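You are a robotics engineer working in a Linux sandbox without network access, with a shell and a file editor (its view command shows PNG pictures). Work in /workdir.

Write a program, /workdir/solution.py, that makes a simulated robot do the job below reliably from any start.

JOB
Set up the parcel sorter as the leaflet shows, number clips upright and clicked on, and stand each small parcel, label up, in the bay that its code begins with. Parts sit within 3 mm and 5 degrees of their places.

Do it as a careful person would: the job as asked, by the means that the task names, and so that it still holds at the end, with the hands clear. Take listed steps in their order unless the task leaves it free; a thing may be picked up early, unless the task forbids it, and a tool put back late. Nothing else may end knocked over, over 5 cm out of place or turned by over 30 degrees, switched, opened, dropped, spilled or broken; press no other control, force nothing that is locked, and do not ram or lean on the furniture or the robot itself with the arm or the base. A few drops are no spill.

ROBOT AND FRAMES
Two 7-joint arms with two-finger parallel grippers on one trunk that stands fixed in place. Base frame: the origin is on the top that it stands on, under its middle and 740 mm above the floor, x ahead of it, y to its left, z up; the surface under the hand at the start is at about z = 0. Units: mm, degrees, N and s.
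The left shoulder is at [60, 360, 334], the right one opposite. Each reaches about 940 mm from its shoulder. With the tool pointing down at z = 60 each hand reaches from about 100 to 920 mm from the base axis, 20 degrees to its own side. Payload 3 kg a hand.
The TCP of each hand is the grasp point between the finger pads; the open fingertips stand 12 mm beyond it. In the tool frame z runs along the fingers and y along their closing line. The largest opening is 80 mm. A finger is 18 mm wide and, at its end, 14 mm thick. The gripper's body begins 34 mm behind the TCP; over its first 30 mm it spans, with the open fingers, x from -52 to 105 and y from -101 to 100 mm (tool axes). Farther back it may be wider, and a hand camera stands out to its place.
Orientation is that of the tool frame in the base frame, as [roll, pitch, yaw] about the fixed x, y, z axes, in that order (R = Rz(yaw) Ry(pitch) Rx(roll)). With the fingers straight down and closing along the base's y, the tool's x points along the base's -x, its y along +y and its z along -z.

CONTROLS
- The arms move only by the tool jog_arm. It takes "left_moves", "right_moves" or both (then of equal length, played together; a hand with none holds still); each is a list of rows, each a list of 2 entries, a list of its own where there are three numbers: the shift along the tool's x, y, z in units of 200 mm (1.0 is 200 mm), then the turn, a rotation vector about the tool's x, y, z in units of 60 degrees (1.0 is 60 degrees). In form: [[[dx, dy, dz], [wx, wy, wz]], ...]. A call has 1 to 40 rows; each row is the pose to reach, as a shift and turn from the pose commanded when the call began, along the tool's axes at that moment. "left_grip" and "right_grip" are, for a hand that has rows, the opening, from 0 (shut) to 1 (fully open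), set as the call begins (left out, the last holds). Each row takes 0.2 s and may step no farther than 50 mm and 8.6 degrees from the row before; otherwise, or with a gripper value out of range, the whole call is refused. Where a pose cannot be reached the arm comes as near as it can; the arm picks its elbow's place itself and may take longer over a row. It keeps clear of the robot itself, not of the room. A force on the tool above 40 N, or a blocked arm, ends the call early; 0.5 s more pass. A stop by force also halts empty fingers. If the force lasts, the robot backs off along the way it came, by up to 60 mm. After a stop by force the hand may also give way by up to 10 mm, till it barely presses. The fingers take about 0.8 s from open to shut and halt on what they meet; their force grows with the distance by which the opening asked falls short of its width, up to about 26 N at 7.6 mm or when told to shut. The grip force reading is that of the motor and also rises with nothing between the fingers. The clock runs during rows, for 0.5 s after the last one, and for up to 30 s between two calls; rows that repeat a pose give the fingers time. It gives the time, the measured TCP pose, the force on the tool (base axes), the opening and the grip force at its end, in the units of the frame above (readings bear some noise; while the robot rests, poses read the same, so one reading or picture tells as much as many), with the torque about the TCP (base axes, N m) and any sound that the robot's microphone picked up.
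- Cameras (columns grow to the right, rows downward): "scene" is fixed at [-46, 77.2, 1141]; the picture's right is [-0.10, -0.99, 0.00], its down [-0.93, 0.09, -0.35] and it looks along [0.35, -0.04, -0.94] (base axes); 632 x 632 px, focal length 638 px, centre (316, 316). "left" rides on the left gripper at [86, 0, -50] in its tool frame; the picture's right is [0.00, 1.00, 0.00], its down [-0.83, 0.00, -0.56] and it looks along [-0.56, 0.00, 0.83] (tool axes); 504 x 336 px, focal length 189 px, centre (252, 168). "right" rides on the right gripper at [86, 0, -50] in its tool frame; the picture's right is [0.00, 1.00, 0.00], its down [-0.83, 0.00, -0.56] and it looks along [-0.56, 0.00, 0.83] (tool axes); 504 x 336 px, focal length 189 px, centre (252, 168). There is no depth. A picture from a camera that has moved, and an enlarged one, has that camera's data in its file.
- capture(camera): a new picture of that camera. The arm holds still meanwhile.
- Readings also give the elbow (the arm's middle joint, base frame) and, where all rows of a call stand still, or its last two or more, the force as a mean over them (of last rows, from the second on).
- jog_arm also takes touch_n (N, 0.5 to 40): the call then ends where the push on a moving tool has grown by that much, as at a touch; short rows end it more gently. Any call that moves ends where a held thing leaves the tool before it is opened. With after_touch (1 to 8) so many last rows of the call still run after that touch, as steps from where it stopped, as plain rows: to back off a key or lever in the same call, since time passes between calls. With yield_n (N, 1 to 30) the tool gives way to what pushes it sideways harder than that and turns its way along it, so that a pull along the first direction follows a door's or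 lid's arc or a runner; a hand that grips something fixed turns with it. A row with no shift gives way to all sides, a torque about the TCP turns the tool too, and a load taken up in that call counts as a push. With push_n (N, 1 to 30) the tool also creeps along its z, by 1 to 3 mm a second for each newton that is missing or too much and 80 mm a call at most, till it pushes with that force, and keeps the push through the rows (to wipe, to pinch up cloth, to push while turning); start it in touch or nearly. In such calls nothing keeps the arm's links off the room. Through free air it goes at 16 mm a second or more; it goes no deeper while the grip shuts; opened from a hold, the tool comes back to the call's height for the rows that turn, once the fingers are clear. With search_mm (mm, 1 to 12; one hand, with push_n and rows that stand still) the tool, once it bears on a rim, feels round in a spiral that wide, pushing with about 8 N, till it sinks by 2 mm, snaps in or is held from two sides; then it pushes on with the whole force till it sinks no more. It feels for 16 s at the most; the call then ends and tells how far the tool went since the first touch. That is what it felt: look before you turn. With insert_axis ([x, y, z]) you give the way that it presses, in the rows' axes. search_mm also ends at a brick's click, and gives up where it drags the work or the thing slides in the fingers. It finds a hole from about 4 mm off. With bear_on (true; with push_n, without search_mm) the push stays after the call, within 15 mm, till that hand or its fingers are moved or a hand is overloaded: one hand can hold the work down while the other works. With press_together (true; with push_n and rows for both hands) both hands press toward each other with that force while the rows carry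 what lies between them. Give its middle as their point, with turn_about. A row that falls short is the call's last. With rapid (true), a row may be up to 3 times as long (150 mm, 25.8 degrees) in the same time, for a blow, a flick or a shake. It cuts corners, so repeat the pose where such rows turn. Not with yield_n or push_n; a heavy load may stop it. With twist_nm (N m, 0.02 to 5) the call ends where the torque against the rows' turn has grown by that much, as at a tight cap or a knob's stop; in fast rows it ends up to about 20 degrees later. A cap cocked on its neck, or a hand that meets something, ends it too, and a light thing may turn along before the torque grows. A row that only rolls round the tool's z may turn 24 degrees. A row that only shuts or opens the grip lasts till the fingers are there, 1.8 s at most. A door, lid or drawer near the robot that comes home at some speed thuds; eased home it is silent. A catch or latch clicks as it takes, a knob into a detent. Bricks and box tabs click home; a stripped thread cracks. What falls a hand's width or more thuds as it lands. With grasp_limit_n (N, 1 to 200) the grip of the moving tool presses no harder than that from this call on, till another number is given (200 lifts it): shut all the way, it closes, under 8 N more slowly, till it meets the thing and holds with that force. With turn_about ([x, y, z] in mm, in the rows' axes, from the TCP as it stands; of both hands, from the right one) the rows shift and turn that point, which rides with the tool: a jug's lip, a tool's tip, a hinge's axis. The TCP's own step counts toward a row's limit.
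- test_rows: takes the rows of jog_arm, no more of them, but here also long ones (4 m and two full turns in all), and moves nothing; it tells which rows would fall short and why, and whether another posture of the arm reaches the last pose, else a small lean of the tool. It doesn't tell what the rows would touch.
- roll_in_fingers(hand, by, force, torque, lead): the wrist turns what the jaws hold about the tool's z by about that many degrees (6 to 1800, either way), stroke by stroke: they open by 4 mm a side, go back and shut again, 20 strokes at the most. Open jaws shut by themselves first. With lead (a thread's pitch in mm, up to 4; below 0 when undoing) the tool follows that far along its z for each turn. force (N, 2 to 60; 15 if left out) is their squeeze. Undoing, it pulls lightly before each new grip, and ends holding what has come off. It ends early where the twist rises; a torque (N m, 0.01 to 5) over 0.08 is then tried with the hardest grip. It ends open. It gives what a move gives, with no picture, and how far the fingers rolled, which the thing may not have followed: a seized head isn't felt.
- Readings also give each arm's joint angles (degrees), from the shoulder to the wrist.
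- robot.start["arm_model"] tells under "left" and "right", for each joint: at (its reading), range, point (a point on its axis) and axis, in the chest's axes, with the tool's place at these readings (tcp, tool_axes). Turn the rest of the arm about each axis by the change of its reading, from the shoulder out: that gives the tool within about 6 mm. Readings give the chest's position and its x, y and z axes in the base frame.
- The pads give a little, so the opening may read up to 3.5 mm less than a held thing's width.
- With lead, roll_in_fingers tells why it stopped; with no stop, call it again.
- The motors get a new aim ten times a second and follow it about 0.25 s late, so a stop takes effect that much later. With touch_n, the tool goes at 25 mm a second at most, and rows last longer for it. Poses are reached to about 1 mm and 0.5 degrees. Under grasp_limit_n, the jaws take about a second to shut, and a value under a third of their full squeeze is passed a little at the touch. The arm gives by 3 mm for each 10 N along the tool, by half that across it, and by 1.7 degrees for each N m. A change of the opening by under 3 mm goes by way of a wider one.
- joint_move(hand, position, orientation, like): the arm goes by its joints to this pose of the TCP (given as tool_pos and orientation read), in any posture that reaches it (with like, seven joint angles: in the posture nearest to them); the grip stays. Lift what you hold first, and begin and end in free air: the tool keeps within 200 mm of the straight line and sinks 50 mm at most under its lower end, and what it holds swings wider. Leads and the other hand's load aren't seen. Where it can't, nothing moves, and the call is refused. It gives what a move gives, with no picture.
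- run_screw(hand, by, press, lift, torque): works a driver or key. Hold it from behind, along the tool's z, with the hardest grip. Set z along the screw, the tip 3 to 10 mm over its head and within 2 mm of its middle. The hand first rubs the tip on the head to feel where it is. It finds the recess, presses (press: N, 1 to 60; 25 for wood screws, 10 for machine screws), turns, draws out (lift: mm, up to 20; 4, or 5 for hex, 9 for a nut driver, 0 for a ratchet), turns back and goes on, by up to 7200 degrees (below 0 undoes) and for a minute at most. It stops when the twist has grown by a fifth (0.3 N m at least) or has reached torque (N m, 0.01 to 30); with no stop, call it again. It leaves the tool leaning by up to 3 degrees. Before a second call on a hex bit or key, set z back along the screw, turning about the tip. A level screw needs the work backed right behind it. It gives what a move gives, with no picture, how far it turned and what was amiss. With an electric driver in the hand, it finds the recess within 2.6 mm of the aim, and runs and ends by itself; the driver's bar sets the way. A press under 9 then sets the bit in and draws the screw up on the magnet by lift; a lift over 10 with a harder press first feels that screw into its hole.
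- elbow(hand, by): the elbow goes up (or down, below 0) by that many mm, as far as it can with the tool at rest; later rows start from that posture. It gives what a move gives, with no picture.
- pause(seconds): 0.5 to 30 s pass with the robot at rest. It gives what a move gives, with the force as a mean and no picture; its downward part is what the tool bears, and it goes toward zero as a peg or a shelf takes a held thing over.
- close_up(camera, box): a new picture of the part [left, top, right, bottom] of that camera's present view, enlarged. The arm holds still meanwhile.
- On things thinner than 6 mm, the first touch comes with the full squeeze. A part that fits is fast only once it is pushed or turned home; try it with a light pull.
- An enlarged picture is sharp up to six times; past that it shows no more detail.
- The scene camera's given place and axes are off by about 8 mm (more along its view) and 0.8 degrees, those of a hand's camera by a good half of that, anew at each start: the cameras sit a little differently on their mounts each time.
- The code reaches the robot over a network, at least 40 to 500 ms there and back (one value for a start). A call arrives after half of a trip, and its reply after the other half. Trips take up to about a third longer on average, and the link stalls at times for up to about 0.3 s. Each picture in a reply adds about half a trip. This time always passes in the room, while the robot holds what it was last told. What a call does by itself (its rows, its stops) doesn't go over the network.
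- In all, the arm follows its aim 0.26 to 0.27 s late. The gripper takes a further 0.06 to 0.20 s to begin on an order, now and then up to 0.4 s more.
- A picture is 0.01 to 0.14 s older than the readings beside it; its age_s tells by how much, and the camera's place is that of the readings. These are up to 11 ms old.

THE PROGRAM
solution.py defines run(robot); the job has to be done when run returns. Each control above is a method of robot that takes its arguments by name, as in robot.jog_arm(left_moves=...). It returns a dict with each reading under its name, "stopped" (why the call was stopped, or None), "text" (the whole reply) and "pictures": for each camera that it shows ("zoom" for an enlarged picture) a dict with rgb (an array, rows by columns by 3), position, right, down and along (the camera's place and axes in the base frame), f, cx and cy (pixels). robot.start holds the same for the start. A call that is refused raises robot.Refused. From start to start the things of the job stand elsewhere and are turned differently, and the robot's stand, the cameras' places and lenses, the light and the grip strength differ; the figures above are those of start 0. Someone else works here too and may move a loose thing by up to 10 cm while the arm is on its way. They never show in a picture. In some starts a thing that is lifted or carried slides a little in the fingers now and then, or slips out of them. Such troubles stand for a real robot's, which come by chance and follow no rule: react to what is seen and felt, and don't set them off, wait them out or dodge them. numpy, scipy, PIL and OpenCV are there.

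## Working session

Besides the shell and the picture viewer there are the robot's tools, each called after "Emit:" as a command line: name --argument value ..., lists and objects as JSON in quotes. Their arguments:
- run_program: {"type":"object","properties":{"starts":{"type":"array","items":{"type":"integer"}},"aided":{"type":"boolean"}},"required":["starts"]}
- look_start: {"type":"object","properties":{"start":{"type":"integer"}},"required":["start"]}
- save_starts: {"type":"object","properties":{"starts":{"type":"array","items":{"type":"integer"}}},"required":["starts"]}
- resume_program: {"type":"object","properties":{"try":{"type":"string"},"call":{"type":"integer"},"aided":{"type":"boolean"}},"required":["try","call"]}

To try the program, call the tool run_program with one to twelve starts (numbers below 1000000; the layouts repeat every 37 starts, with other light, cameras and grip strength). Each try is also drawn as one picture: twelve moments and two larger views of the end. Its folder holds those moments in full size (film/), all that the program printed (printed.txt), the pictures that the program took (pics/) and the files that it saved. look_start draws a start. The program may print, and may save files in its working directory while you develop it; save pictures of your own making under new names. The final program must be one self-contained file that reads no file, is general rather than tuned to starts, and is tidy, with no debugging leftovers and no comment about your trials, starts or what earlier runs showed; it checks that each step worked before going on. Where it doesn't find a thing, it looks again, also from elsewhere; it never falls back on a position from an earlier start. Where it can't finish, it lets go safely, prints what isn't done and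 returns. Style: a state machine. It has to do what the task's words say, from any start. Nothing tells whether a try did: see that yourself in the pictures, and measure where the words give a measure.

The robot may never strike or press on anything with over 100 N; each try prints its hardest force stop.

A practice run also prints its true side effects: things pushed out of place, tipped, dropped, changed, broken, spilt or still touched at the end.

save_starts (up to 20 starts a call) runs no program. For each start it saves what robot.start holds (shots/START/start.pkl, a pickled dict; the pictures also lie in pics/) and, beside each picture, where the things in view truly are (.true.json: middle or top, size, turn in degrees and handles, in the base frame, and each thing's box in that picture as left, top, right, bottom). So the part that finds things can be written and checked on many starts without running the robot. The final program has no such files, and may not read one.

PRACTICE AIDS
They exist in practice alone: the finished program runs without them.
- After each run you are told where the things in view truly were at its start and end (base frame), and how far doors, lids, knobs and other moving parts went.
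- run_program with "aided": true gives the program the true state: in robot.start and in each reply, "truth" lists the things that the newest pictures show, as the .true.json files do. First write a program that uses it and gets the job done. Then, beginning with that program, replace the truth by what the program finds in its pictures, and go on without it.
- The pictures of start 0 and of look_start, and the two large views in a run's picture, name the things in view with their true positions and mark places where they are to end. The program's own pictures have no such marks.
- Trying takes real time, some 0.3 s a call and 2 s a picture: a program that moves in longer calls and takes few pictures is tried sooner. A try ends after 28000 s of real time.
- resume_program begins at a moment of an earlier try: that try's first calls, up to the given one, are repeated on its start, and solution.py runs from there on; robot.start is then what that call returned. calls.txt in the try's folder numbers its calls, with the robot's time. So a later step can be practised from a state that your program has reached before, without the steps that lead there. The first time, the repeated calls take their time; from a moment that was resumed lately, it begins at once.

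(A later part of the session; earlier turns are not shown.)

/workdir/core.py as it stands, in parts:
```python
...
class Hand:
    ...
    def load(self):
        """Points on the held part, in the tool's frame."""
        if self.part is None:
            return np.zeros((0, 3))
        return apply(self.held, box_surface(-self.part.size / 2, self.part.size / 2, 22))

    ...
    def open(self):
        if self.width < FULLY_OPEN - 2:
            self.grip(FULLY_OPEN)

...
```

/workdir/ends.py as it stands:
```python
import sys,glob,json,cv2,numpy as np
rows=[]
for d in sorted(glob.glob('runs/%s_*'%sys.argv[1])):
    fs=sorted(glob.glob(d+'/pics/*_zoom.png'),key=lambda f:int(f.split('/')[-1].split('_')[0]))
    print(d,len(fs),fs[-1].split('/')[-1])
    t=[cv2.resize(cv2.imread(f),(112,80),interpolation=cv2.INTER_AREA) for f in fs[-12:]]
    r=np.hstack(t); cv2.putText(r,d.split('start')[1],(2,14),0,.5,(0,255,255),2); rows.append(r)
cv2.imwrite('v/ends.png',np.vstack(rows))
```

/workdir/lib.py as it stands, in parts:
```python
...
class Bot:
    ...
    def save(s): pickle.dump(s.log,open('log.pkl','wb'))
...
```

View /workdir/v/m317.png

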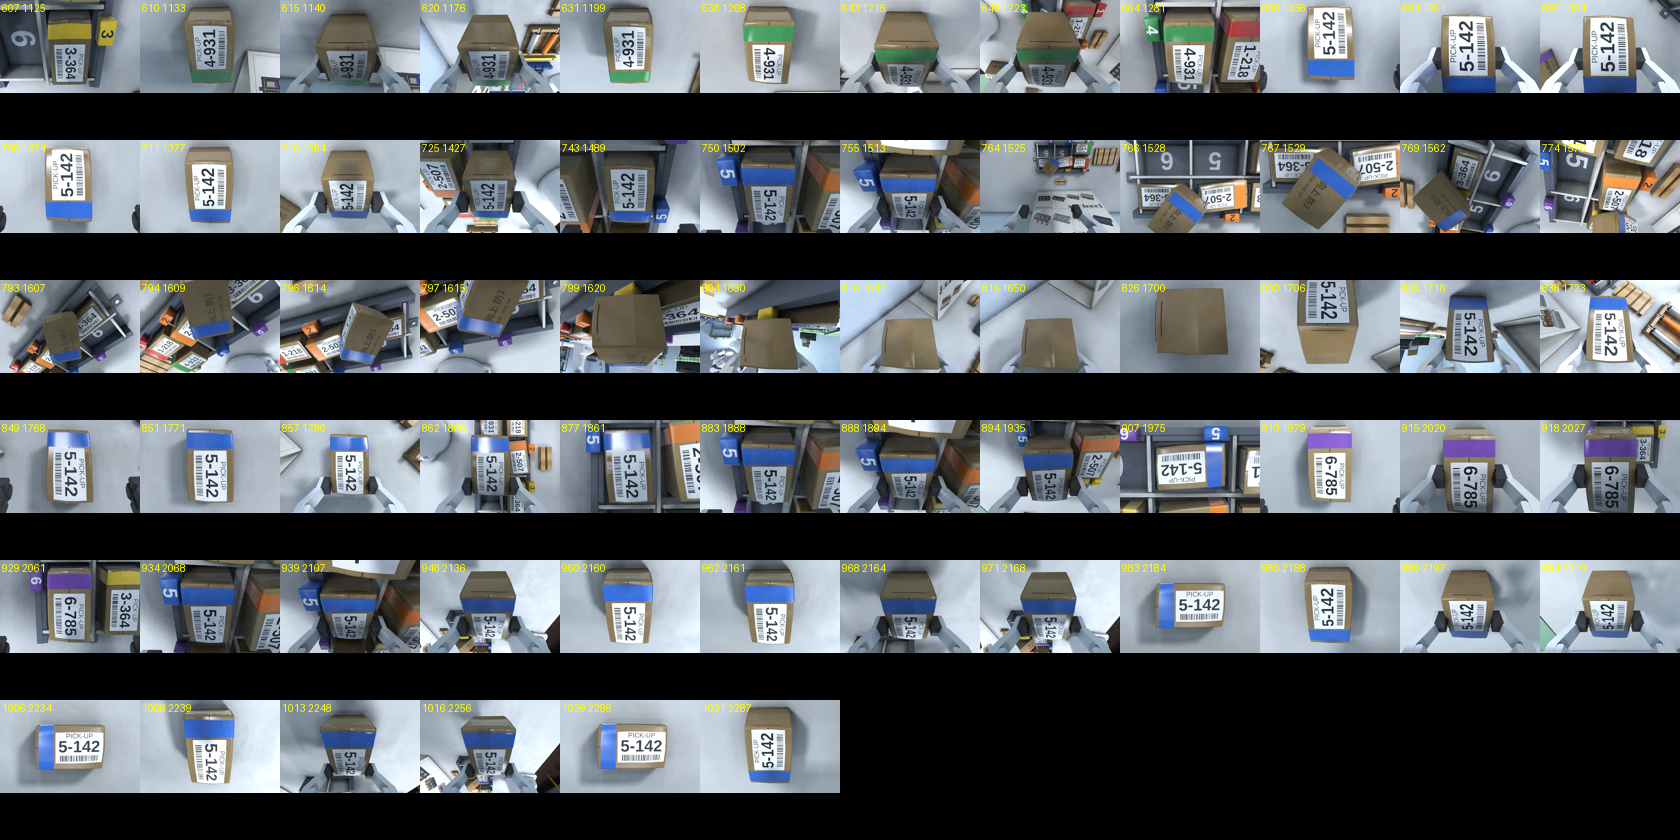

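```bash
cd /workdir && cat src/j_skills.py
```

```text
# ---------------------------------------------------------------------------- handling parts

IN_GRIP = np.array([1, 0, 1, 0, 1, 0])  # the shifts and turns of a part that shut fingers leave free
# Sideways trials in the tool's frame when a part meets a rim on its way in.
FEELERS = ((0, 0), (1.5, 0), (-1.5, 0), (0, 1.2), (0, -1.2), (3, 0), (-3, 0))
SPRING = 16.0  # the fingers open by this much for a moment whenever they let go
SLOT_DEPTH, PEG_HEIGHT = WALL_TOP - FLOOR, PEG_TOP - WALL_TOP


class Skills:
    """Takes, pushes and fits parts, checking each step."""

    def __init__(self, eyes):
        self.eyes, self.mover, self.world = eyes, eyes.mover, eyes.world
        self.first_sight = None  # how the camera showed the held part before any slide

    def reach(self, transfer):
        """Checks that the part is still there and brings the fingers down to it."""
        part, stance, hand = transfer.part, transfer.pick, transfer.pick.hand
        hand.open()
        self.mover.go(stance)
        expected = part.pose
        there = self.eyes.confirm(hand, part) or transfer.is_drag  # a dragging finger may hide it, but will feel it
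        if not there or max(difference(part.pose, expected)) > 5:
            raise Setback(f"{part} is not where it was")
        tool = part.pose @ inverse(expected) @ stance.tool
        hand.jog(shifted(tool, stance.up * stance.lift), hold=3, opening=stance.opening)
        nudges = 3 if transfer.give else 0  # the leaflet slides back in jerks
        touch_down = part.is_divider and not part.upright and bool(transfer.grasp)  # the tips must feel for the table
        for height in (3, 0)[:2 - touch_down]:
            while hand.jog(shifted(tool, stance.up * height), step=5, touch_n=12 if transfer.give else 5)["stopped"]:
                nudges -= 1
                if nudges < 0 or norm(hand.force) > 6:
                    raise Setback(f"the hand met something on its way to {part}")
        if not hand.arrived(hand.aim):
            raise Setback(f"the {hand.name} arm does not reach {part}")
        if touch_down and self.sink(hand, tool[Z, 3] - 3, 2.5):
            hand.jog(raised(hand.aim, min(hand.force[Z], 15) * 0.3))
        return tool

    def push(self, transfer):
        """Slides a part along the table: with shut fingers from behind, or with an open one on its top."""
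        stance, hand = transfer.pick, transfer.pick.hand
        way = transfer.put.tool[:3, 3] - stance.tool[:3, 3]
        end = shifted(self.reach(transfer), way)
        if transfer.is_drag:
            self.drag(hand, way)
            transfer.part.pose = transfer.goal
        else:
            hand.jog(end, step=5, touch_n=8)
            transfer.part.pose = shifted(transfer.goal, hand.aim[:3, 3] - end[:3, 3])
            hand.jog(shifted(hand.aim, -4 * way / norm(way)))
        hand.jog(raised(hand.aim, stance.lift), step=12)

    def drag(self, hand, way):
        """Draws along what is under the fingertip, in short steps that keep the pressure light."""
        if not self.sink(hand, hand.aim[Z, 3] - 7, 2):
            raise Setback("the finger did not come down on anything")
        for _ in range(round((norm(way) - 5) / 2.5)):
            give = np.clip(0.25 * (hand.force[Z] - 2.5), -0.4, 3)
            hand.jog(raised(shifted(hand.aim, 2.5 * way / norm(way)), give), step=1.5, hold=2, touch_n=12)

    def take(self, transfer):
        part, grasp, hand = transfer.part, transfer.grasp, transfer.pick.hand
        tool = self.reach(transfer)
        hand.grip(0)
        if abs(hand.width + 1 - grasp.width) > (3 if grasp.exact else 12):
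            raise Setback(f"the fingers did not shut on {part}")
        miss = untwist(inverse(hand.tool) @ tool)
        hand.part, hand.held, hand.held_width = part, twist(miss * IN_GRIP) @ inverse(grasp.tool), hand.width
        self.first_sight = self.eyes.held_pose(hand, hand.held)
        if difference(self.first_sight, hand.held)[0] > 3:
            hand.held = self.first_sight
        hand.jog(shifted(hand.aim, transfer.pick.up * transfer.pick.lift), step=12)

    def hand_over(self, transfer):
        """Holds a divider out to the other hand, which takes it by its top edge."""
        part, giving, taking = transfer.part, transfer.put, transfer.onward.pick
        giver, taker, origin = giving.hand, taking.hand, transfer.part.pose
        self.mover.go(giving)
        giver.jog(giving.tool, step=12)
        taker.open()
        part.pose = giver.tool @ giver.held
        tool = part.pose @ transfer.onward.grasp.tool
        there = self.mover.travel(taker, taking.joints)
        if there and not taker.jog(tool, step=5, touch_n=5)["stopped"] and taker.arrived(tool):
            taker.grip(0)
        if abs(taker.width + 1 - part.size[Y]) > 3:
            part.pose = origin
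            taker.open()
            if there:
                taker.jog(taking.hover, step=12)
            raise Setback(f"the {taker.name} hand did not get hold of {part}")
        taker.held = twist(untwist(inverse(taker.tool) @ tool) * IN_GRIP) @ inverse(transfer.onward.grasp.tool)
        taker.part, taker.held_width, giver.part, self.first_sight = part, taker.width, None, taker.held
        giver.open()
        giver.jog(giving.hover, step=12)

    def follow_slide(self, hand):
        """Looks whether the part has slid in the fingers, and allows for it."""
        sight = self.eyes.held_pose(hand, self.first_sight)
        slide = untwist(sight @ inverse(self.first_sight)) * IN_GRIP
        if np.abs(slide).max() > 2 and self.eyes.print_moved(hand, self.first_sight, sight):
            hand.held, self.first_sight = twist(slide) @ hand.held, sight

    def put(self, stance, goal, final):
        """Carries the held part to the goal and leaves it there."""
        hand, part = stance.hand, stance.hand.part
        self.mover.go(stance)
        fit = self.stand if not final or part.kind == "parcel" else self.slot_in if part.is_divider else self.click_on
        feeler = 0
        for _ in range(len(FEELERS) + 2 if final else 3):
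            self.follow_slide(hand)
            tool = goal @ inverse(hand.held) @ pose((*FEELERS[feeler % len(FEELERS)], 0))
            berth = self.berth(hand, tool) if final and part.kind == "parcel" else np.zeros(3)
            if berth.any():
                self.approach(hand, tool, 5)
            if fit(hand, shifted(tool, berth)) or (feeler and not final and self.bears(hand, tool)):
                self.let_go(hand, 0 if berth.any() else stance.opening, stance.lift, -berth)
                part.pose = goal if final or goal is part.pose else laid_flat(part, goal)
                if hand.pops and final and part.kind == "clip":
                    self.press_home(hand, part)
                return
            feeler += not self.feel_end(hand)
            hand.jog(raised(hand.aim, 10))
        raise Setback(f"{part} does not go into its place")

    @staticmethod
    def bears(hand, tool):
        """Whether a part that came down too early has only slid in the fingers, so that it can be left there."""
        return not hand.part.is_divider and hand.tool[Z, 3] - tool[Z, 3] < max(hand.part.size) / 2

    def berth(self, hand, tool):
        """The shift towards the tray's wall at which a parcel can be let go without a finger pushing its neighbour."""
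        tray, part = self.world.tray, hand.part
        x = (inverse(tray) @ tool @ hand.held)[X, 3]
        shifts = np.linspace(0, tray[:3, X] * np.sign(x) * max(0, WALL_FACE - abs(x) - part.size[Y] / 2 - 1.2), 6)
        fingers = apply(raised(tool, -2), finger_points(hand.width + SPRING))
        gaps = self.world.obstacles([part]).clearance(fingers + shifts[:, None])
        return shifts[np.argmax(gaps >= 0) if gaps[-1] >= 0 else -1]

    def approach(self, hand, tool, height):
        """Brings the held part to a height over its place, unless it touches something first."""
        level = max(hand.aim[Z, 3] - tool[Z, 3], height)
        hand.jog(raised(tool, level))
        if level > height + 1:
            hand.jog(raised(tool, height), step=5, touch_n=3)

    def sink(self, hand, bottom, push, tilt=np.inf):
        """Goes down in short steps, giving way sideways. Tells whether the part bore on something on the way."""
        while hand.aim[Z, 3] > bottom:
            sideways = hand.force * (1, 1, 0)
            if hand.jog(shifted(hand.aim, 0.15 * sideways * (norm(sideways) > 2.5) - (0, 0, 2.5)), hold=2)["stopped"]:
                raise Setback(f"the {hand.name} arm does not move smoothly here")
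            if hand.force[Z] > push or abs(hand.moment @ hand.tool[:3, Y]) > tilt:
                return True
        return False

    def stand(self, hand, tool):
        """Stands the held part on the table or the tray's floor, afresh if it comes down off its mark."""
        loose = hand.part.is_divider  # it has to be pressed level, and may have slid in the fingers unseen
        self.approach(hand, tool, 14 if loose else 5)
        for again in range(4):
            if again:
                hand.jog(raised(tool, 2))
            self.sink(hand, tool[Z, 3] - 12, 7 if loose else 2.5)
            miss = hand.tool[:3, 3] - tool[:3, 3]
            if miss[Z] > 3 or norm(miss[:2]) < 0.8 or loose:
                break
        return miss[Z] < (8.5 if loose else 3)

    def slot_in(self, hand, tool):
        """Lowers a divider into its slots, with a light touch where its ends enter them."""
        self.approach(hand, tool, SLOT_DEPTH + 6)
        if not self.sink(hand, tool[Z, 3] + SLOT_DEPTH - 7, 4, tilt=160):
            self.sink(hand, tool[Z, 3] - 12, 8)
        return hand.tool[Z, 3] < tool[Z, 3] + 9

    def feel_end(self, hand):
        """If one end of a short divider bears on a wall, that end is farther out than was thought."""
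        force = hand.force
        bearing = hand.tool[:3, 3] + np.cross(force, hand.moment) / max(force @ force, 1)
        along = apply(inverse(hand.tool @ hand.held), bearing)[X]
        caught = hand.part.kind == "short divider" and abs(along) > 30
        if caught:
            hand.held = hand.held @ pose((1.6 * np.sign(along), 0, 0))
        return caught

    def click_on(self, hand, tool):
        """Presses a clip on its peg, and tells whether it was heard to snap home."""
        self.approach(hand, tool, PEG_HEIGHT + 5)
        if self.sink(hand, tool[Z, 3] + PEG_HEIGHT - 2, 9) and hand.tool[Z, 3] > tool[Z, 3] + PEG_HEIGHT - 1.5:
            return False
        hand.pops.clear()
        heard, seat = "", raised(hand.aim, tool[Z, 3] - hand.aim[Z, 3])
        for height in (4.5, 1.5, -2.5):
            reply = hand.jog(raised(seat, height), step=1.5, touch_n=20)
            heard += str(reply.get("heard"))
            if reply["stopped"]:
                break
        return "snap" in heard

    def press_home(self, hand, clip):
        """Presses with the shut fingertips on a clip that came loose as it was let go."""
        hover, tips = hand.aim, finger_points(0) @ hand.aim[:3, :3].T
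        tips = tips[tips[:, Z] < tips[:, Z].min() + 1.5].mean(0)
        touch = pose(apply(clip.pose, (0, 0, clip.size[Z] / 2)) - tips, hover[:3, :3])
        hand.grip(0)
        hand.jog(raised(touch, max(8, hover[Z, 3] - touch[Z, 3])))
        hand.jog(raised(touch, 8), step=12)
        if "snap" in str(hand.jog(raised(touch, -6), step=1.5, touch_n=15).get("heard")):
            hand.pops.clear()
        hand.jog(raised(touch, 8), step=5)
        hand.jog(hover)

    def let_go(self, hand, opening, lift, slide=np.zeros(3)):
        """Opens the fingers, slides the part with one of them if need be, and draws the hand up."""
        part, kept = hand.part, 8 * (hand.part.kind == "clip")  # a clip stays pressed, or the fingers might lift it
        top = apply(hand.tool @ hand.held, corners(part.size))[:, Z].max()
        hand.jog(raised(hand.aim, np.clip(hand.force[Z] - kept, 0, 15) * 0.25))
        hand.grip(max(opening, hand.width + 3.4), hold=2)
        hand.part = None
        if slide.any():
            play = slide / norm(slide) * (hand.width - hand.held_width) / 2
            tips = apply(hand.aim, finger_points(0))[:, Z].min()
            hand.jog(raised(hand.aim, top - 9.5 - tips))  # the fingers are thinnest at their tips
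            hand.jog(shifted(hand.aim, slide + play), step=2)
            hand.jog(shifted(hand.aim, -play))
        hand.jog(raised(hand.aim, 4))
        hand.jog(raised(hand.aim, lift - 4), step=12)
        hand.open()

    def set_down(self, hand):
        """Leaves the held part on whatever lies below it."""
        part = hand.part
        hand.jog(raised(hand.aim, 14 - hand.aim[Z, 3]), step=12, touch_n=4)
        part.forget(hand.tool)
        self.let_go(hand, hand.width + 10, 80)
```

```bash
cd /workdir && python - <<'E'
import glob,os
from PIL import Image,ImageDraw
n=lambda f:int(os.path.basename(f).split('_')[0])
fs=sorted(glob.glob('runs/062_start317/pics/*.png'),key=n)
sel=[f for f in fs if n(f)>1031][:120]
W,H=140,94
im=Image.new('RGB',(W*12,H*((len(sel)+11)//12)))
d=ImageDraw.Draw(im)
for i,f in enumerate(sel):
    a=Image.open(f).convert('RGB'); a.thumbnail((W,H)); im.paste(a,(i%12*W,i//12*H))
    d.text((i%12*W+2,i//12*H+2),f"{n(f)}",fill=(255,255,0))
im.save('v/m317b.png')
E
grep -n "def fits" -A14 src/b_kit.py; cat src/e_planner.py | sed -n 1,20p >/dev/null; grep -n "def \|^class " src/e_transfer.py
```

```text
57:    def fits(self, tray):
58-        """Whether it is in its place, with some tolerance left over for the error of measuring."""
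59-        misses = [difference(self.pose, place) for place in self.places(tray, 0)] if self.pose is not None else []
60-        return any(distance < 2.2 and angle < 4 for distance, angle in misses)
61-
62-    def misgivings(self, hand, tool):
63-        """A cost for trying again what did not work before."""
64-        return 4.0 * sum(hand is failed and max(difference(tool, at)) < 22 for failed, at in self.failures)
65-
66-    def places(self, tray, spacing=1):
67-        """The poses in which it is to be fitted; a divider may go in either way round."""
68-        outwards = spacing * PARCEL_SPACING.get(self.number, 0) * (self.kind == "parcel")
69-        return [tray @ flat(outwards, 0, 0) @ self.place @ flat(0, 0, 0, yaw) for yaw in (0, 180)[:1 + self.is_divider]]
70-
71-
21:class Grasp:
30:class Stance:
42:    def hover(self):
47:class Transfer:
59:    def is_drag(self):
63:def resting(part, rotation, x, y, level=0.0):
67:def upwards(at):
73:def laid_flat(part, at, level=0.0):
79:def turns_needed(part, rotation):
86:def next_rests(part, at, turning):
96:def grasps(part, at, few=False):
129:def rough_grasps(part, at, step=15):
142:def leanings(step):
149:def pushers(part, at, way, step):
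166:def fingertip_poses(part, at, step):
177:class Planner:
180:    def __init__(self, navigator):
183:    def room(self, part, at, tool, obstacles, plays=(9, 6, 4, 2.5, 1.5), least_gap=0.3, width=None):
208:    def straddles(part, at, tool, opening, obstacles):
214:    def stance(self, hand, part, at, tool, room, obstacles, limit, then=()):
227:    def picks(self, part, at, grasp, obstacles, limit):
238:    def easiest(self, part, at, candidates, obstacles, limit):
247:    def hardness(self, part, at, obstacles, limit=HOPELESS):
252:    def tightness(self, part, obstacles):
261:    def crowding(self, at):
266:    def put(self, hand, part, goal, grasp, obstacles, limit):
272:    def cheapest(self, part, picks, goals, obstacles, limit):
282:    def direct(self, part, at, obstacles, limit=HOPELESS):
294:    def free_spots(self, part, site):
313:    def suited(self, part, candidates, rests):
319:    def good_picks(self, part, rests, obstacles):
331:    def onward_cost(self, part, at, obstacles, limit):
340:    def aside(self, part, obstacles, onwards=True, site=None):
356:    def meeting(self, hands, pair, obstacles):
373:    def relay(self, part, obstacles):
399:    def draggers(self, part, obstacles):
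409:    def pusher(self, part, way, distance, options, obstacles, limit):
428:    def shove(self, part, obstacles, limit=np.inf, steps=(30,), draggers=()):
456:    def carry(self, part):
473:    def clear_away(self, part, site):
477:    def make_room(self, part, site, measure, needed):
492:    def plan(self, part):
511:    def shut_in(self, part, others):
```

View /workdir/v/m317b.png

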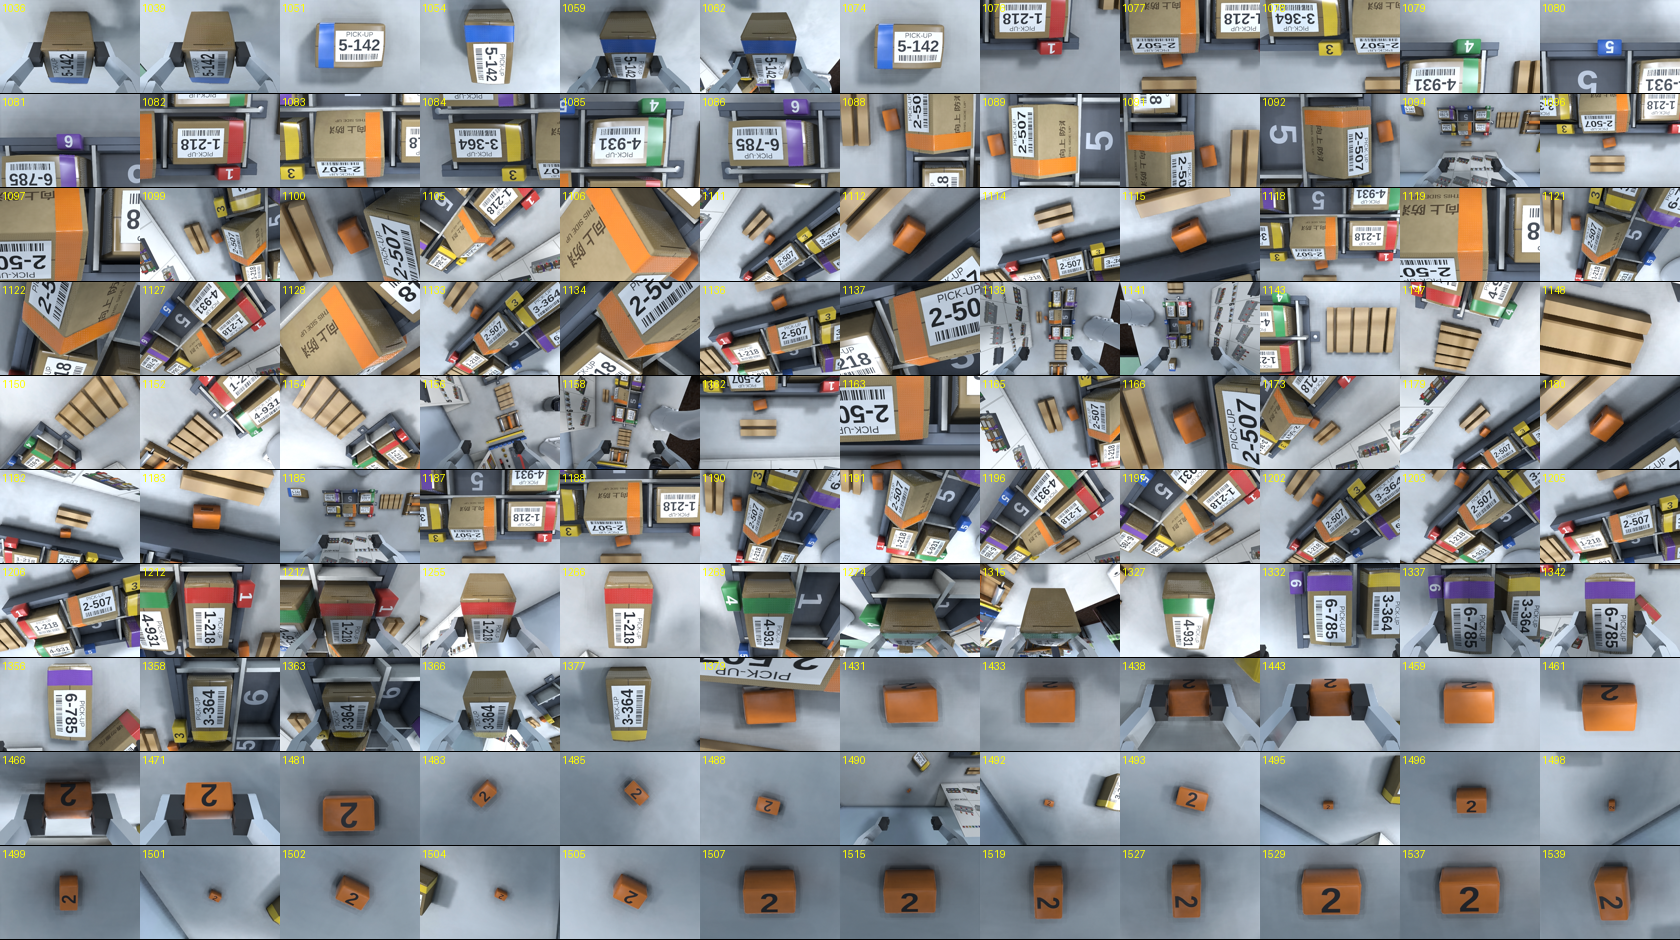

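```bash
cd /workdir && python - <<'E'
import glob,os,json
from PIL import Image,ImageDraw
ns=[743,755,766,793,862,877,883,888,894,907,929,934]
W,H=400,267
im=Image.new('RGB',(W*4,H*3)); d=ImageDraw.Draw(im)
for i,k in enumerate(ns):
    f=glob.glob(f'runs/062_start317/pics/{k}_*.png')[0]
    a=Image.open(f).convert('RGB').resize((W,H)); im.paste(a,(i%4*W,i//4*H)); d.text((i%4*W+2,i//4*H+2),str(k),fill=(255,255,0))
    j=f[:-4]+'.json'
    if os.path.exists(j):
        J=json.load(open(j)); print(k,{q:J[q] for q in J if q in('position','along','t','time')})
im.save('v/m317c.png')
E
sed -n 818,880p runs/062_start317/calls.txt | tr '\n' ';'; cat src/h_mover.py; sed -n 1,163p src/e_planner.py
```

```text
743 {'position': [274.3, -537.7, 164.1], 'along': [0.0006, 0.5611, -0.8277]}
755 {'position': [273.6, -367.6, 116.1], 'along': [0.0041, -0.5618, -0.8273]}
766 {'position': [311.8, -499.9, 315.5], 'along': [0.2154, -0.0014, -0.9765]}
793 {'position': [445.5, -613.6, 267.2], 'along': [-0.4778, 0.4736, -0.7398]}
862 {'position': [274.5, -434.5, 246.1], 'along': [0.0004, 0.0126, -0.9999]}
877 {'position': [274.4, -434.9, 251.8], 'along': [0.0005, 0.0123, -0.9999]}
883 {'position': [269.0, -366.9, 163.5], 'along': [0.0319, -0.5639, -0.8252]}
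888 {'position': [269.3, -366.7, 116.0], 'along': [0.0308, -0.5635, -0.8255]}
894 {'position': [269.0, -368.0, 163.7], 'along': [0.0321, -0.5623, -0.8264]}
907 {'position': [241.5, -445.7, 434.4], 'along': [0.2169, -0.0028, -0.9762]}
929 {'position': [276.0, -494.1, 254.4], 'along': [0.0004, -0.1626, -0.9867]}
934 {'position': [268.3, -367.8, 163.6], 'along': [0.0337, -0.5612, -0.8269]}
818 1654.0 s jog_arm;819 1654.3 s close_up;820 1687.9 s joint_move;821 1691.2 s joint_move;822 1693.7 s joint_move;823 1694.0 s close_up;824 1695.8 s jog_arm;825 1698.7 s jog_arm;826 1699.7 s jog_arm;827 1701.5 s jog_arm;828 1701.8 s close_up;829 1703.8 s jog_arm;830 1705.7 s joint_move;831 1708.2 s joint_move;832 1711.0 s joint_move;833 1714.0 s joint_move;834 1714.3 s close_up;835 1715.5 s jog_arm;836 1720.2 s jog_arm;837 1721.6 s jog_arm;838 1723.0 s jog_arm;839 1724.5 s jog_arm;840 1725.5 s jog_arm;841 1726.9 s jog_arm;842 1728.4 s jog_arm;843 1729.4 s jog_arm;844 1731.2 s jog_arm;845 1732.3 s jog_arm;846 1734.8 s jog_arm;847 1736.0 s jog_arm;848 1736.3 s close_up;849 1768.3 s joint_move;850 1768.6 s close_up;851 1770.6 s jog_arm;852 1775.2 s jog_arm;853 1776.2 s jog_arm;854 1778.0 s jog_arm;855 1778.3 s close_up;856 1781.1 s jog_arm;857 1796.0 s joint_move;858 1796.3 s close_up;859 1797.5 s jog_arm;860 1802.2 s jog_arm;861 1803.6 s jog_arm;862 1805.1 s jog_arm;863 1806.5 s jog_arm;864 1807.5 s jog_arm;865 1809.2 s jog_arm;866 1810.2 s jog_arm;867 1812.7 s jog_arm;868 1814.0 s jog_arm;869 1817.5 s joint_move;870 1817.8 s close_up;871 1850.8 s joint_move;872 1851.1 s close_up;873 1853.0 s jog_arm;874 1857.6 s jog_arm;875 1858.7 s jog_arm;876 1860.4 s jog_arm;877 1860.7 s close_up;878 1863.5 s jog_arm;879 1880.1 s joint_move;880 1880.4 s close_up;# ----------------------------------------------------------------------------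 moving about

class Mover:
    """Takes the arms from place to place."""

    def __init__(self, navigator):
        self.navigator, self.world, self.hands = navigator, navigator.world, navigator.hands

    def travel(self, hand, joints):
        """Goes to a posture by the first clear way that the robot agrees to, and tells whether it got there."""
        for _ in range(3):
            start = hand.joints
            for way in self.navigator.routes(hand, joints, self.world.obstacles(without=[hand.part])):
                if all(hand.swing(stop) for stop in way):
                    return True
                if np.abs(hand.joints - start).max() > 2:
                    break
            else:
                break
        return False

    def park(self, hand, park):
        if hand.parked == park:
            return
        if not self.travel(hand, hand.arm.upright(*park)):
            other = self.navigator.other(hand)
            if not (any(self.travel(other, other.arm.upright(*aside)) for aside in PARKS)
                    and self.travel(hand, hand.arm.upright(*park))):
                raise Setback(f"there is no clear way to park the {hand.name} arm")
        hand.parked = park

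    def go(self, stand):
        """Takes up a stance or a viewpoint."""
        hand, idle = stand.hand, self.navigator.other(stand.hand)
        sweep = idle.arm.spheres(np.linspace(idle.joints, idle.arm.upright(*stand.park), 8))
        if idle.parked != stand.park and not hand.part and sphere_gap(sweep, hand.arm.spheres(hand.joints)).min() < 30:
            self.travel(hand, hand.arm.upright(*PARKS[0]))
        self.park(idle, stand.park)
        if not self.travel(hand, stand.joints):
            raise Setback(f"there is no clear way for the {hand.name} arm")

    def visit(self, viewpoints, cost):
        """Goes to the cheapest viewpoint that can be reached, and returns it, or None."""
        for viewpoint in sorted(viewpoints, key=cost)[:3]:
            try:
                self.go(viewpoint)
                return viewpoint
            except Setback:
                continue
        return None

    def overlook(self, target, distance, heading=0, slope=85):
        """Brings either hand's camera to look at a point; returns that hand, or None."""
        headings = heading + np.array([0, 30, -30, 60, -60, 120, -120, 180])
        viewpoints = [v for hand in self.hands for v in self.navigator.viewpoints(hand, target, distance, headings)]
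        viewpoint = self.visit(viewpoints, lambda v: v.strain + abs(v.slope - slope) / 8
                               + angle_between(v.heading, heading) / 60 + 0.5 * (v.hand.parked is not None))
        return viewpoint and viewpoint.hand


# ---------------------------------------------------------------------------- postures and routes

LEAST_GAP = 7.0  # between the spheres of links where an arm stands


@dataclass(eq=False)
class Viewpoint:
    hand: object
    heading: float
    slope: float
    joints: np.ndarray
    park: tuple
    strain: float


def link_gap(links, obstacles):
    """The least gap that an arm's spheres keep from the bench and the things on it."""
    return np.minimum(obstacles.clearance(links[..., :3], links[..., 3]), (links[..., Z] - links[..., 3]).min(-1))


def winding_way(start, end, limits, clear):
    """A way found by growing branches at random from both ends until two can be joined, or None."""
    random = np.random.default_rng(0)
    trees = [[start]], [[end]]  # each branch lists the postures from its root on

    def nearest(tree, joints):
        return tree[norm(np.array([branch[-1] for branch in tree]) - joints, axis=1).argmin()]

    for attempt in range(3000):
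        side = attempt % 2
        aim = np.clip(start + (end - start) * random.random() + random.normal(0, 35, len(start)), *limits.T)
        branch = nearest(trees[side], aim)
        tip = branch[-1] + (aim - branch[-1]) * min(1, random.uniform(5, 40) / norm(aim - branch[-1]))
        if clear(branch[-1], tip):
            trees[side].append(branch + [tip])
            other = nearest(trees[1 - side], tip)
            if clear(tip, other[-1]):
                way = (branch + [tip] + other[::-1])[::1 - 2 * side]
                for k in range(len(way) - 2):
                    del way[k + 1:next((m for m in range(len(way) - 1, k + 1, -1) if clear(way[k], way[m])), 0)]
                return way
    return None


class Navigator:
    """Finds postures and routes that keep the arms clear of the bench and of the robot itself."""

    def __init__(self, world, hands):
        self.world, self.hands = world, hands
        self.columns = Obstacles().add_columns(hands)
        self.feet = np.vstack([LINK_SPHERES[0] + (*hand.arm.shoulder[:2], 0, 0) for hand in hands])

    def other(self, hand):
        return next(h for h in self.hands if h is not hand)

    def parking(self, hand, spheres):
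        """The park in which the other arm is best out of the way of these spheres, and the gap."""
        idle, options = self.other(hand), []
        for park in sorted(PARKS, key=lambda park: park != idle.parked):
            options.append((park, sphere_gap(idle.arm.parked_spheres(park), spheres).min()))
            if options[-1][1] > 28:
                break
        return max(options, key=lambda option: option[1])

    def clears_feet(self, tools):
        """Whether the gripper keeps off both arms' feet at all these poses."""
        return sphere_gap(gripper_spheres(tools), self.feet) >= LEAST_GAP

    def posture(self, hand, tools, obstacles, limit=np.inf):
        """Joints for the first tool pose from which the rest can be reached, a park and a strain under the limit."""
        arm, options = hand.arm, []
        if not self.clears_feet(tools):
            return None
        for tool in reversed(tools):
            options.insert(0, arm.postures(tool))
            if sum(strain.min(initial=np.inf) for _, strain in options) >= limit * len(tools):
                return None
        chains, strain = [options[0][0][::2]], options[0][1][::2]
        for others, other_strain in options[1:]:
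            steps = np.abs(chains[-1][:, None, [4, 6]] - others[:, [4, 6]]).sum(-1)
            effort = other_strain + np.maximum(0, steps - 20) / 25
            chains.append(others[effort.argmin(1)])
            strain = strain + effort.min(1)
        chains, strain, best = np.stack(chains, 1), strain / len(tools), None
        for batch in np.split(np.argsort(strain), (1, 10)):
            batch = batch[strain[batch] < limit]
            if not len(batch):
                break
            spheres = arm.spheres(chains[batch])
            own_gap = sphere_gap(spheres[..., arm.TRUNK, :], spheres[..., arm.DISTAL, :]).min(1)
            room_gap = link_gap(spheres[..., arm.LINKS, :], obstacles).min(1)
            costs = strain[batch] + np.maximum(0, 25 - own_gap) / 8 + np.maximum(0, 18 - room_gap) / 4
            usable = np.flatnonzero((own_gap > LEAST_GAP) & (room_gap > LEAST_GAP))
            for index in usable[np.argsort(costs[usable])][::3]:
                if costs[index] < limit:
                    park, gap = self.parking(hand, spheres[index])
                    cost = costs[index] + max(0, 25 - gap) / 8
                    if gap > LEAST_GAP and cost < limit:
                        best, limit = (chains[batch[index], 0], park, cost), cost - 0.5
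        return best

    def gaps(self, hand, joints, obstacles):
        """The least gap that an arm and its load keep in each of these postures."""
        arm, idle, load = hand.arm, self.other(hand), hand.load
        spheres = arm.spheres(joints)
        points = apply(arm.tool(joints), np.vstack([PALM[::3], finger_points(hand.width)[::2], load]))
        own = np.minimum(sphere_gap(spheres[:, arm.TRUNK], spheres[:, arm.DISTAL]),
                         sphere_gap(spheres, idle.arm.spheres(idle.joints)))
        # In a fast move the gripper strays from its way, so its gaps count for less.
        return np.min([0.55 * obstacles.clearance(points), 0.55 * points[..., Z].min(-1), own + 4,
                       link_gap(spheres[:, arm.LINKS], obstacles) + 4,
                       self.columns.clearance(points[:, -len(load) - 1:])], 0)

    def routes(self, hand, end, obstacles):
        """Clear ways to a posture, each as the postures to pass; the lowest and shortest come first."""
        arm, start = hand.arm, hand.joints
        ends = np.array([start, end])
        end_gaps = self.gaps(hand, ends, obstacles)

        def lifted(joints, height):
            tool = arm.tool(joints)
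            if height <= tool[Z, 3] + 5:
                return joints
            options, strain = arm.postures(raised(tool, height - tool[Z, 3]))
            return options[np.argmin(norm(options - joints, axis=1) / 30 + strain)] if len(options) else joints

        def drawn_in(joints):
            neutral = arm.upright(0, -20, 130, 70)
            neutral[[0, 6]] = joints[0] + joints[2], np.clip(joints[6] + joints[4], *arm.limits[6] + (5, -5))
            return neutral

        def clear(a, b):
            """A way has to keep a good gap, but for the stretches near an end that is itself tighter."""
            count = int(max(np.abs(b - a).max() / 5, norm(arm.tool(b) - arm.tool(a)) / 18)) + 3
            joints = np.linspace(a, b, count)
            slack = np.maximum(0, np.abs(joints[:, None] - ends).max(-1) - 12) / 3
            return (self.gaps(hand, joints, obstacles) > np.minimum(14, (end_gaps - 1.5 + slack).min(1))).all()

        low, high = sorted(arm.tool(ends)[:, Z, 3])
        ways = [[]] + [[lifted(start, z), lifted(end, z)] for z in (high, low + 45, low + 90, low + 150, 330, 420)]
        ways += [[lifted(start, z), drawn_in(start), drawn_in(end), lifted(end, z)]
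                 for z in (0, low + 70, low + 150, 330)]
        for way in dict.fromkeys(tuple(dict.fromkeys(map(tuple, [start, *way, end]))) for way in ways):
            stops = np.array(way)
            if all(map(clear, stops, stops[1:])):
                yield stops[1:]
        way = end_gaps.min() > -10 and winding_way(start, end, arm.limits + (6, -6), clear)
        if way:
            yield way[1:]

    def viewpoints(self, hand, target, distance, headings=range(0, 360, 30), slopes=(85, 70, 55, 40)):
        """Postures from which the hand's camera looks at a point."""
        obstacles = self.world.obstacles()
        for slope, heading in itertools.product(slopes, headings):
            camera = turn(Z, heading) @ DOWN @ turn(Y, slope - 90) @ turn(Z, 90) @ turn(X, -8)
            sight = turn(Z, heading) @ turn(Y, slope) @ (distance, 0, 0)
            tool = pose(target - sight, camera) @ inverse(hand.lens)
            if hand.within_reach(tool) and obstacles.clearance(apply(tool, np.vstack([PALM, finger_points(80)]))) > 20:
                found = self.posture(hand, [tool], obstacles)
                if found:
                    yield Viewpoint(hand, heading, slope, *found)
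```

View /workdir/v/m317c.png

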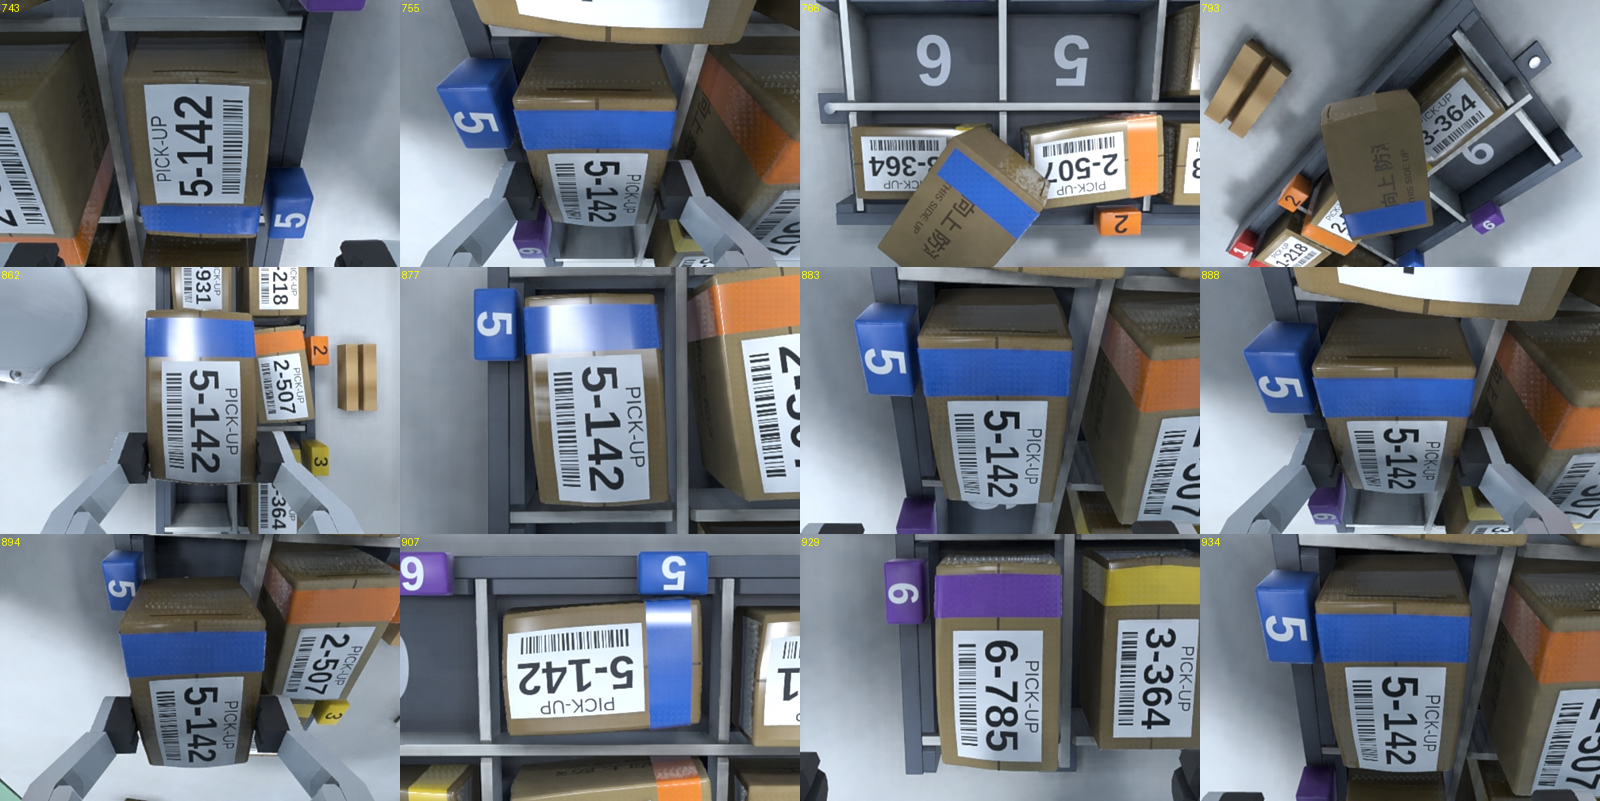

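```bash
cd /workdir && python ends.py 063 >/dev/null && cp v/ends.png v/ends63.png && python ends.py 062 >/dev/null && python - <<'E'
import glob
from PIL import Image,ImageDraw
a,b=Image.open('v/ends.png'),Image.open('v/ends63.png').crop((0,0,1344,80))
im=Image.new('RGB',(1344,a.height+80+224)); im.paste(a,(0,0)); im.paste(b,(0,a.height)); d=ImageDraw.Draw(im)
for i,k in enumerate([939,946,1077,1089]):
    f=glob.glob(f'runs/062_start317/pics/{k}_*.png')[0]
    im.paste(Image.open(f).convert('RGB').resize((336,224)),(i*336,a.height+80)); d.text((i*336+2,a.height+82),str(k),fill=(255,255,0))
im.save('v/ends_all.png')
E
for p in "slipped" "did not shut" "met something" "does not go into" "does not sit" "not where it was" "Not done"; do echo "$p: $(cat runs/06[0-3]_start*/printed.txt | grep -c "$p") in $(grep -l "$p" runs/06[0-3]_start*/printed.txt | wc -l)"; done; ls -d runs/06[0-3]_start* | wc -l; for d in runs/06[0-3]_start*; do cmp -s $d/solution.py solution.py || echo differs $d; done; grep -n -E "open\(.+['\"]|pickle|truth|imwrite|\.save\(" solution.py
```

```text
slipped: 20 in 12
did not shut: 12 in 12
met something: 4 in 4
does not go into: 5 in 5
does not sit: 6 in 5
not where it was: 2 in 2
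Not done: 4 in 1
37
```

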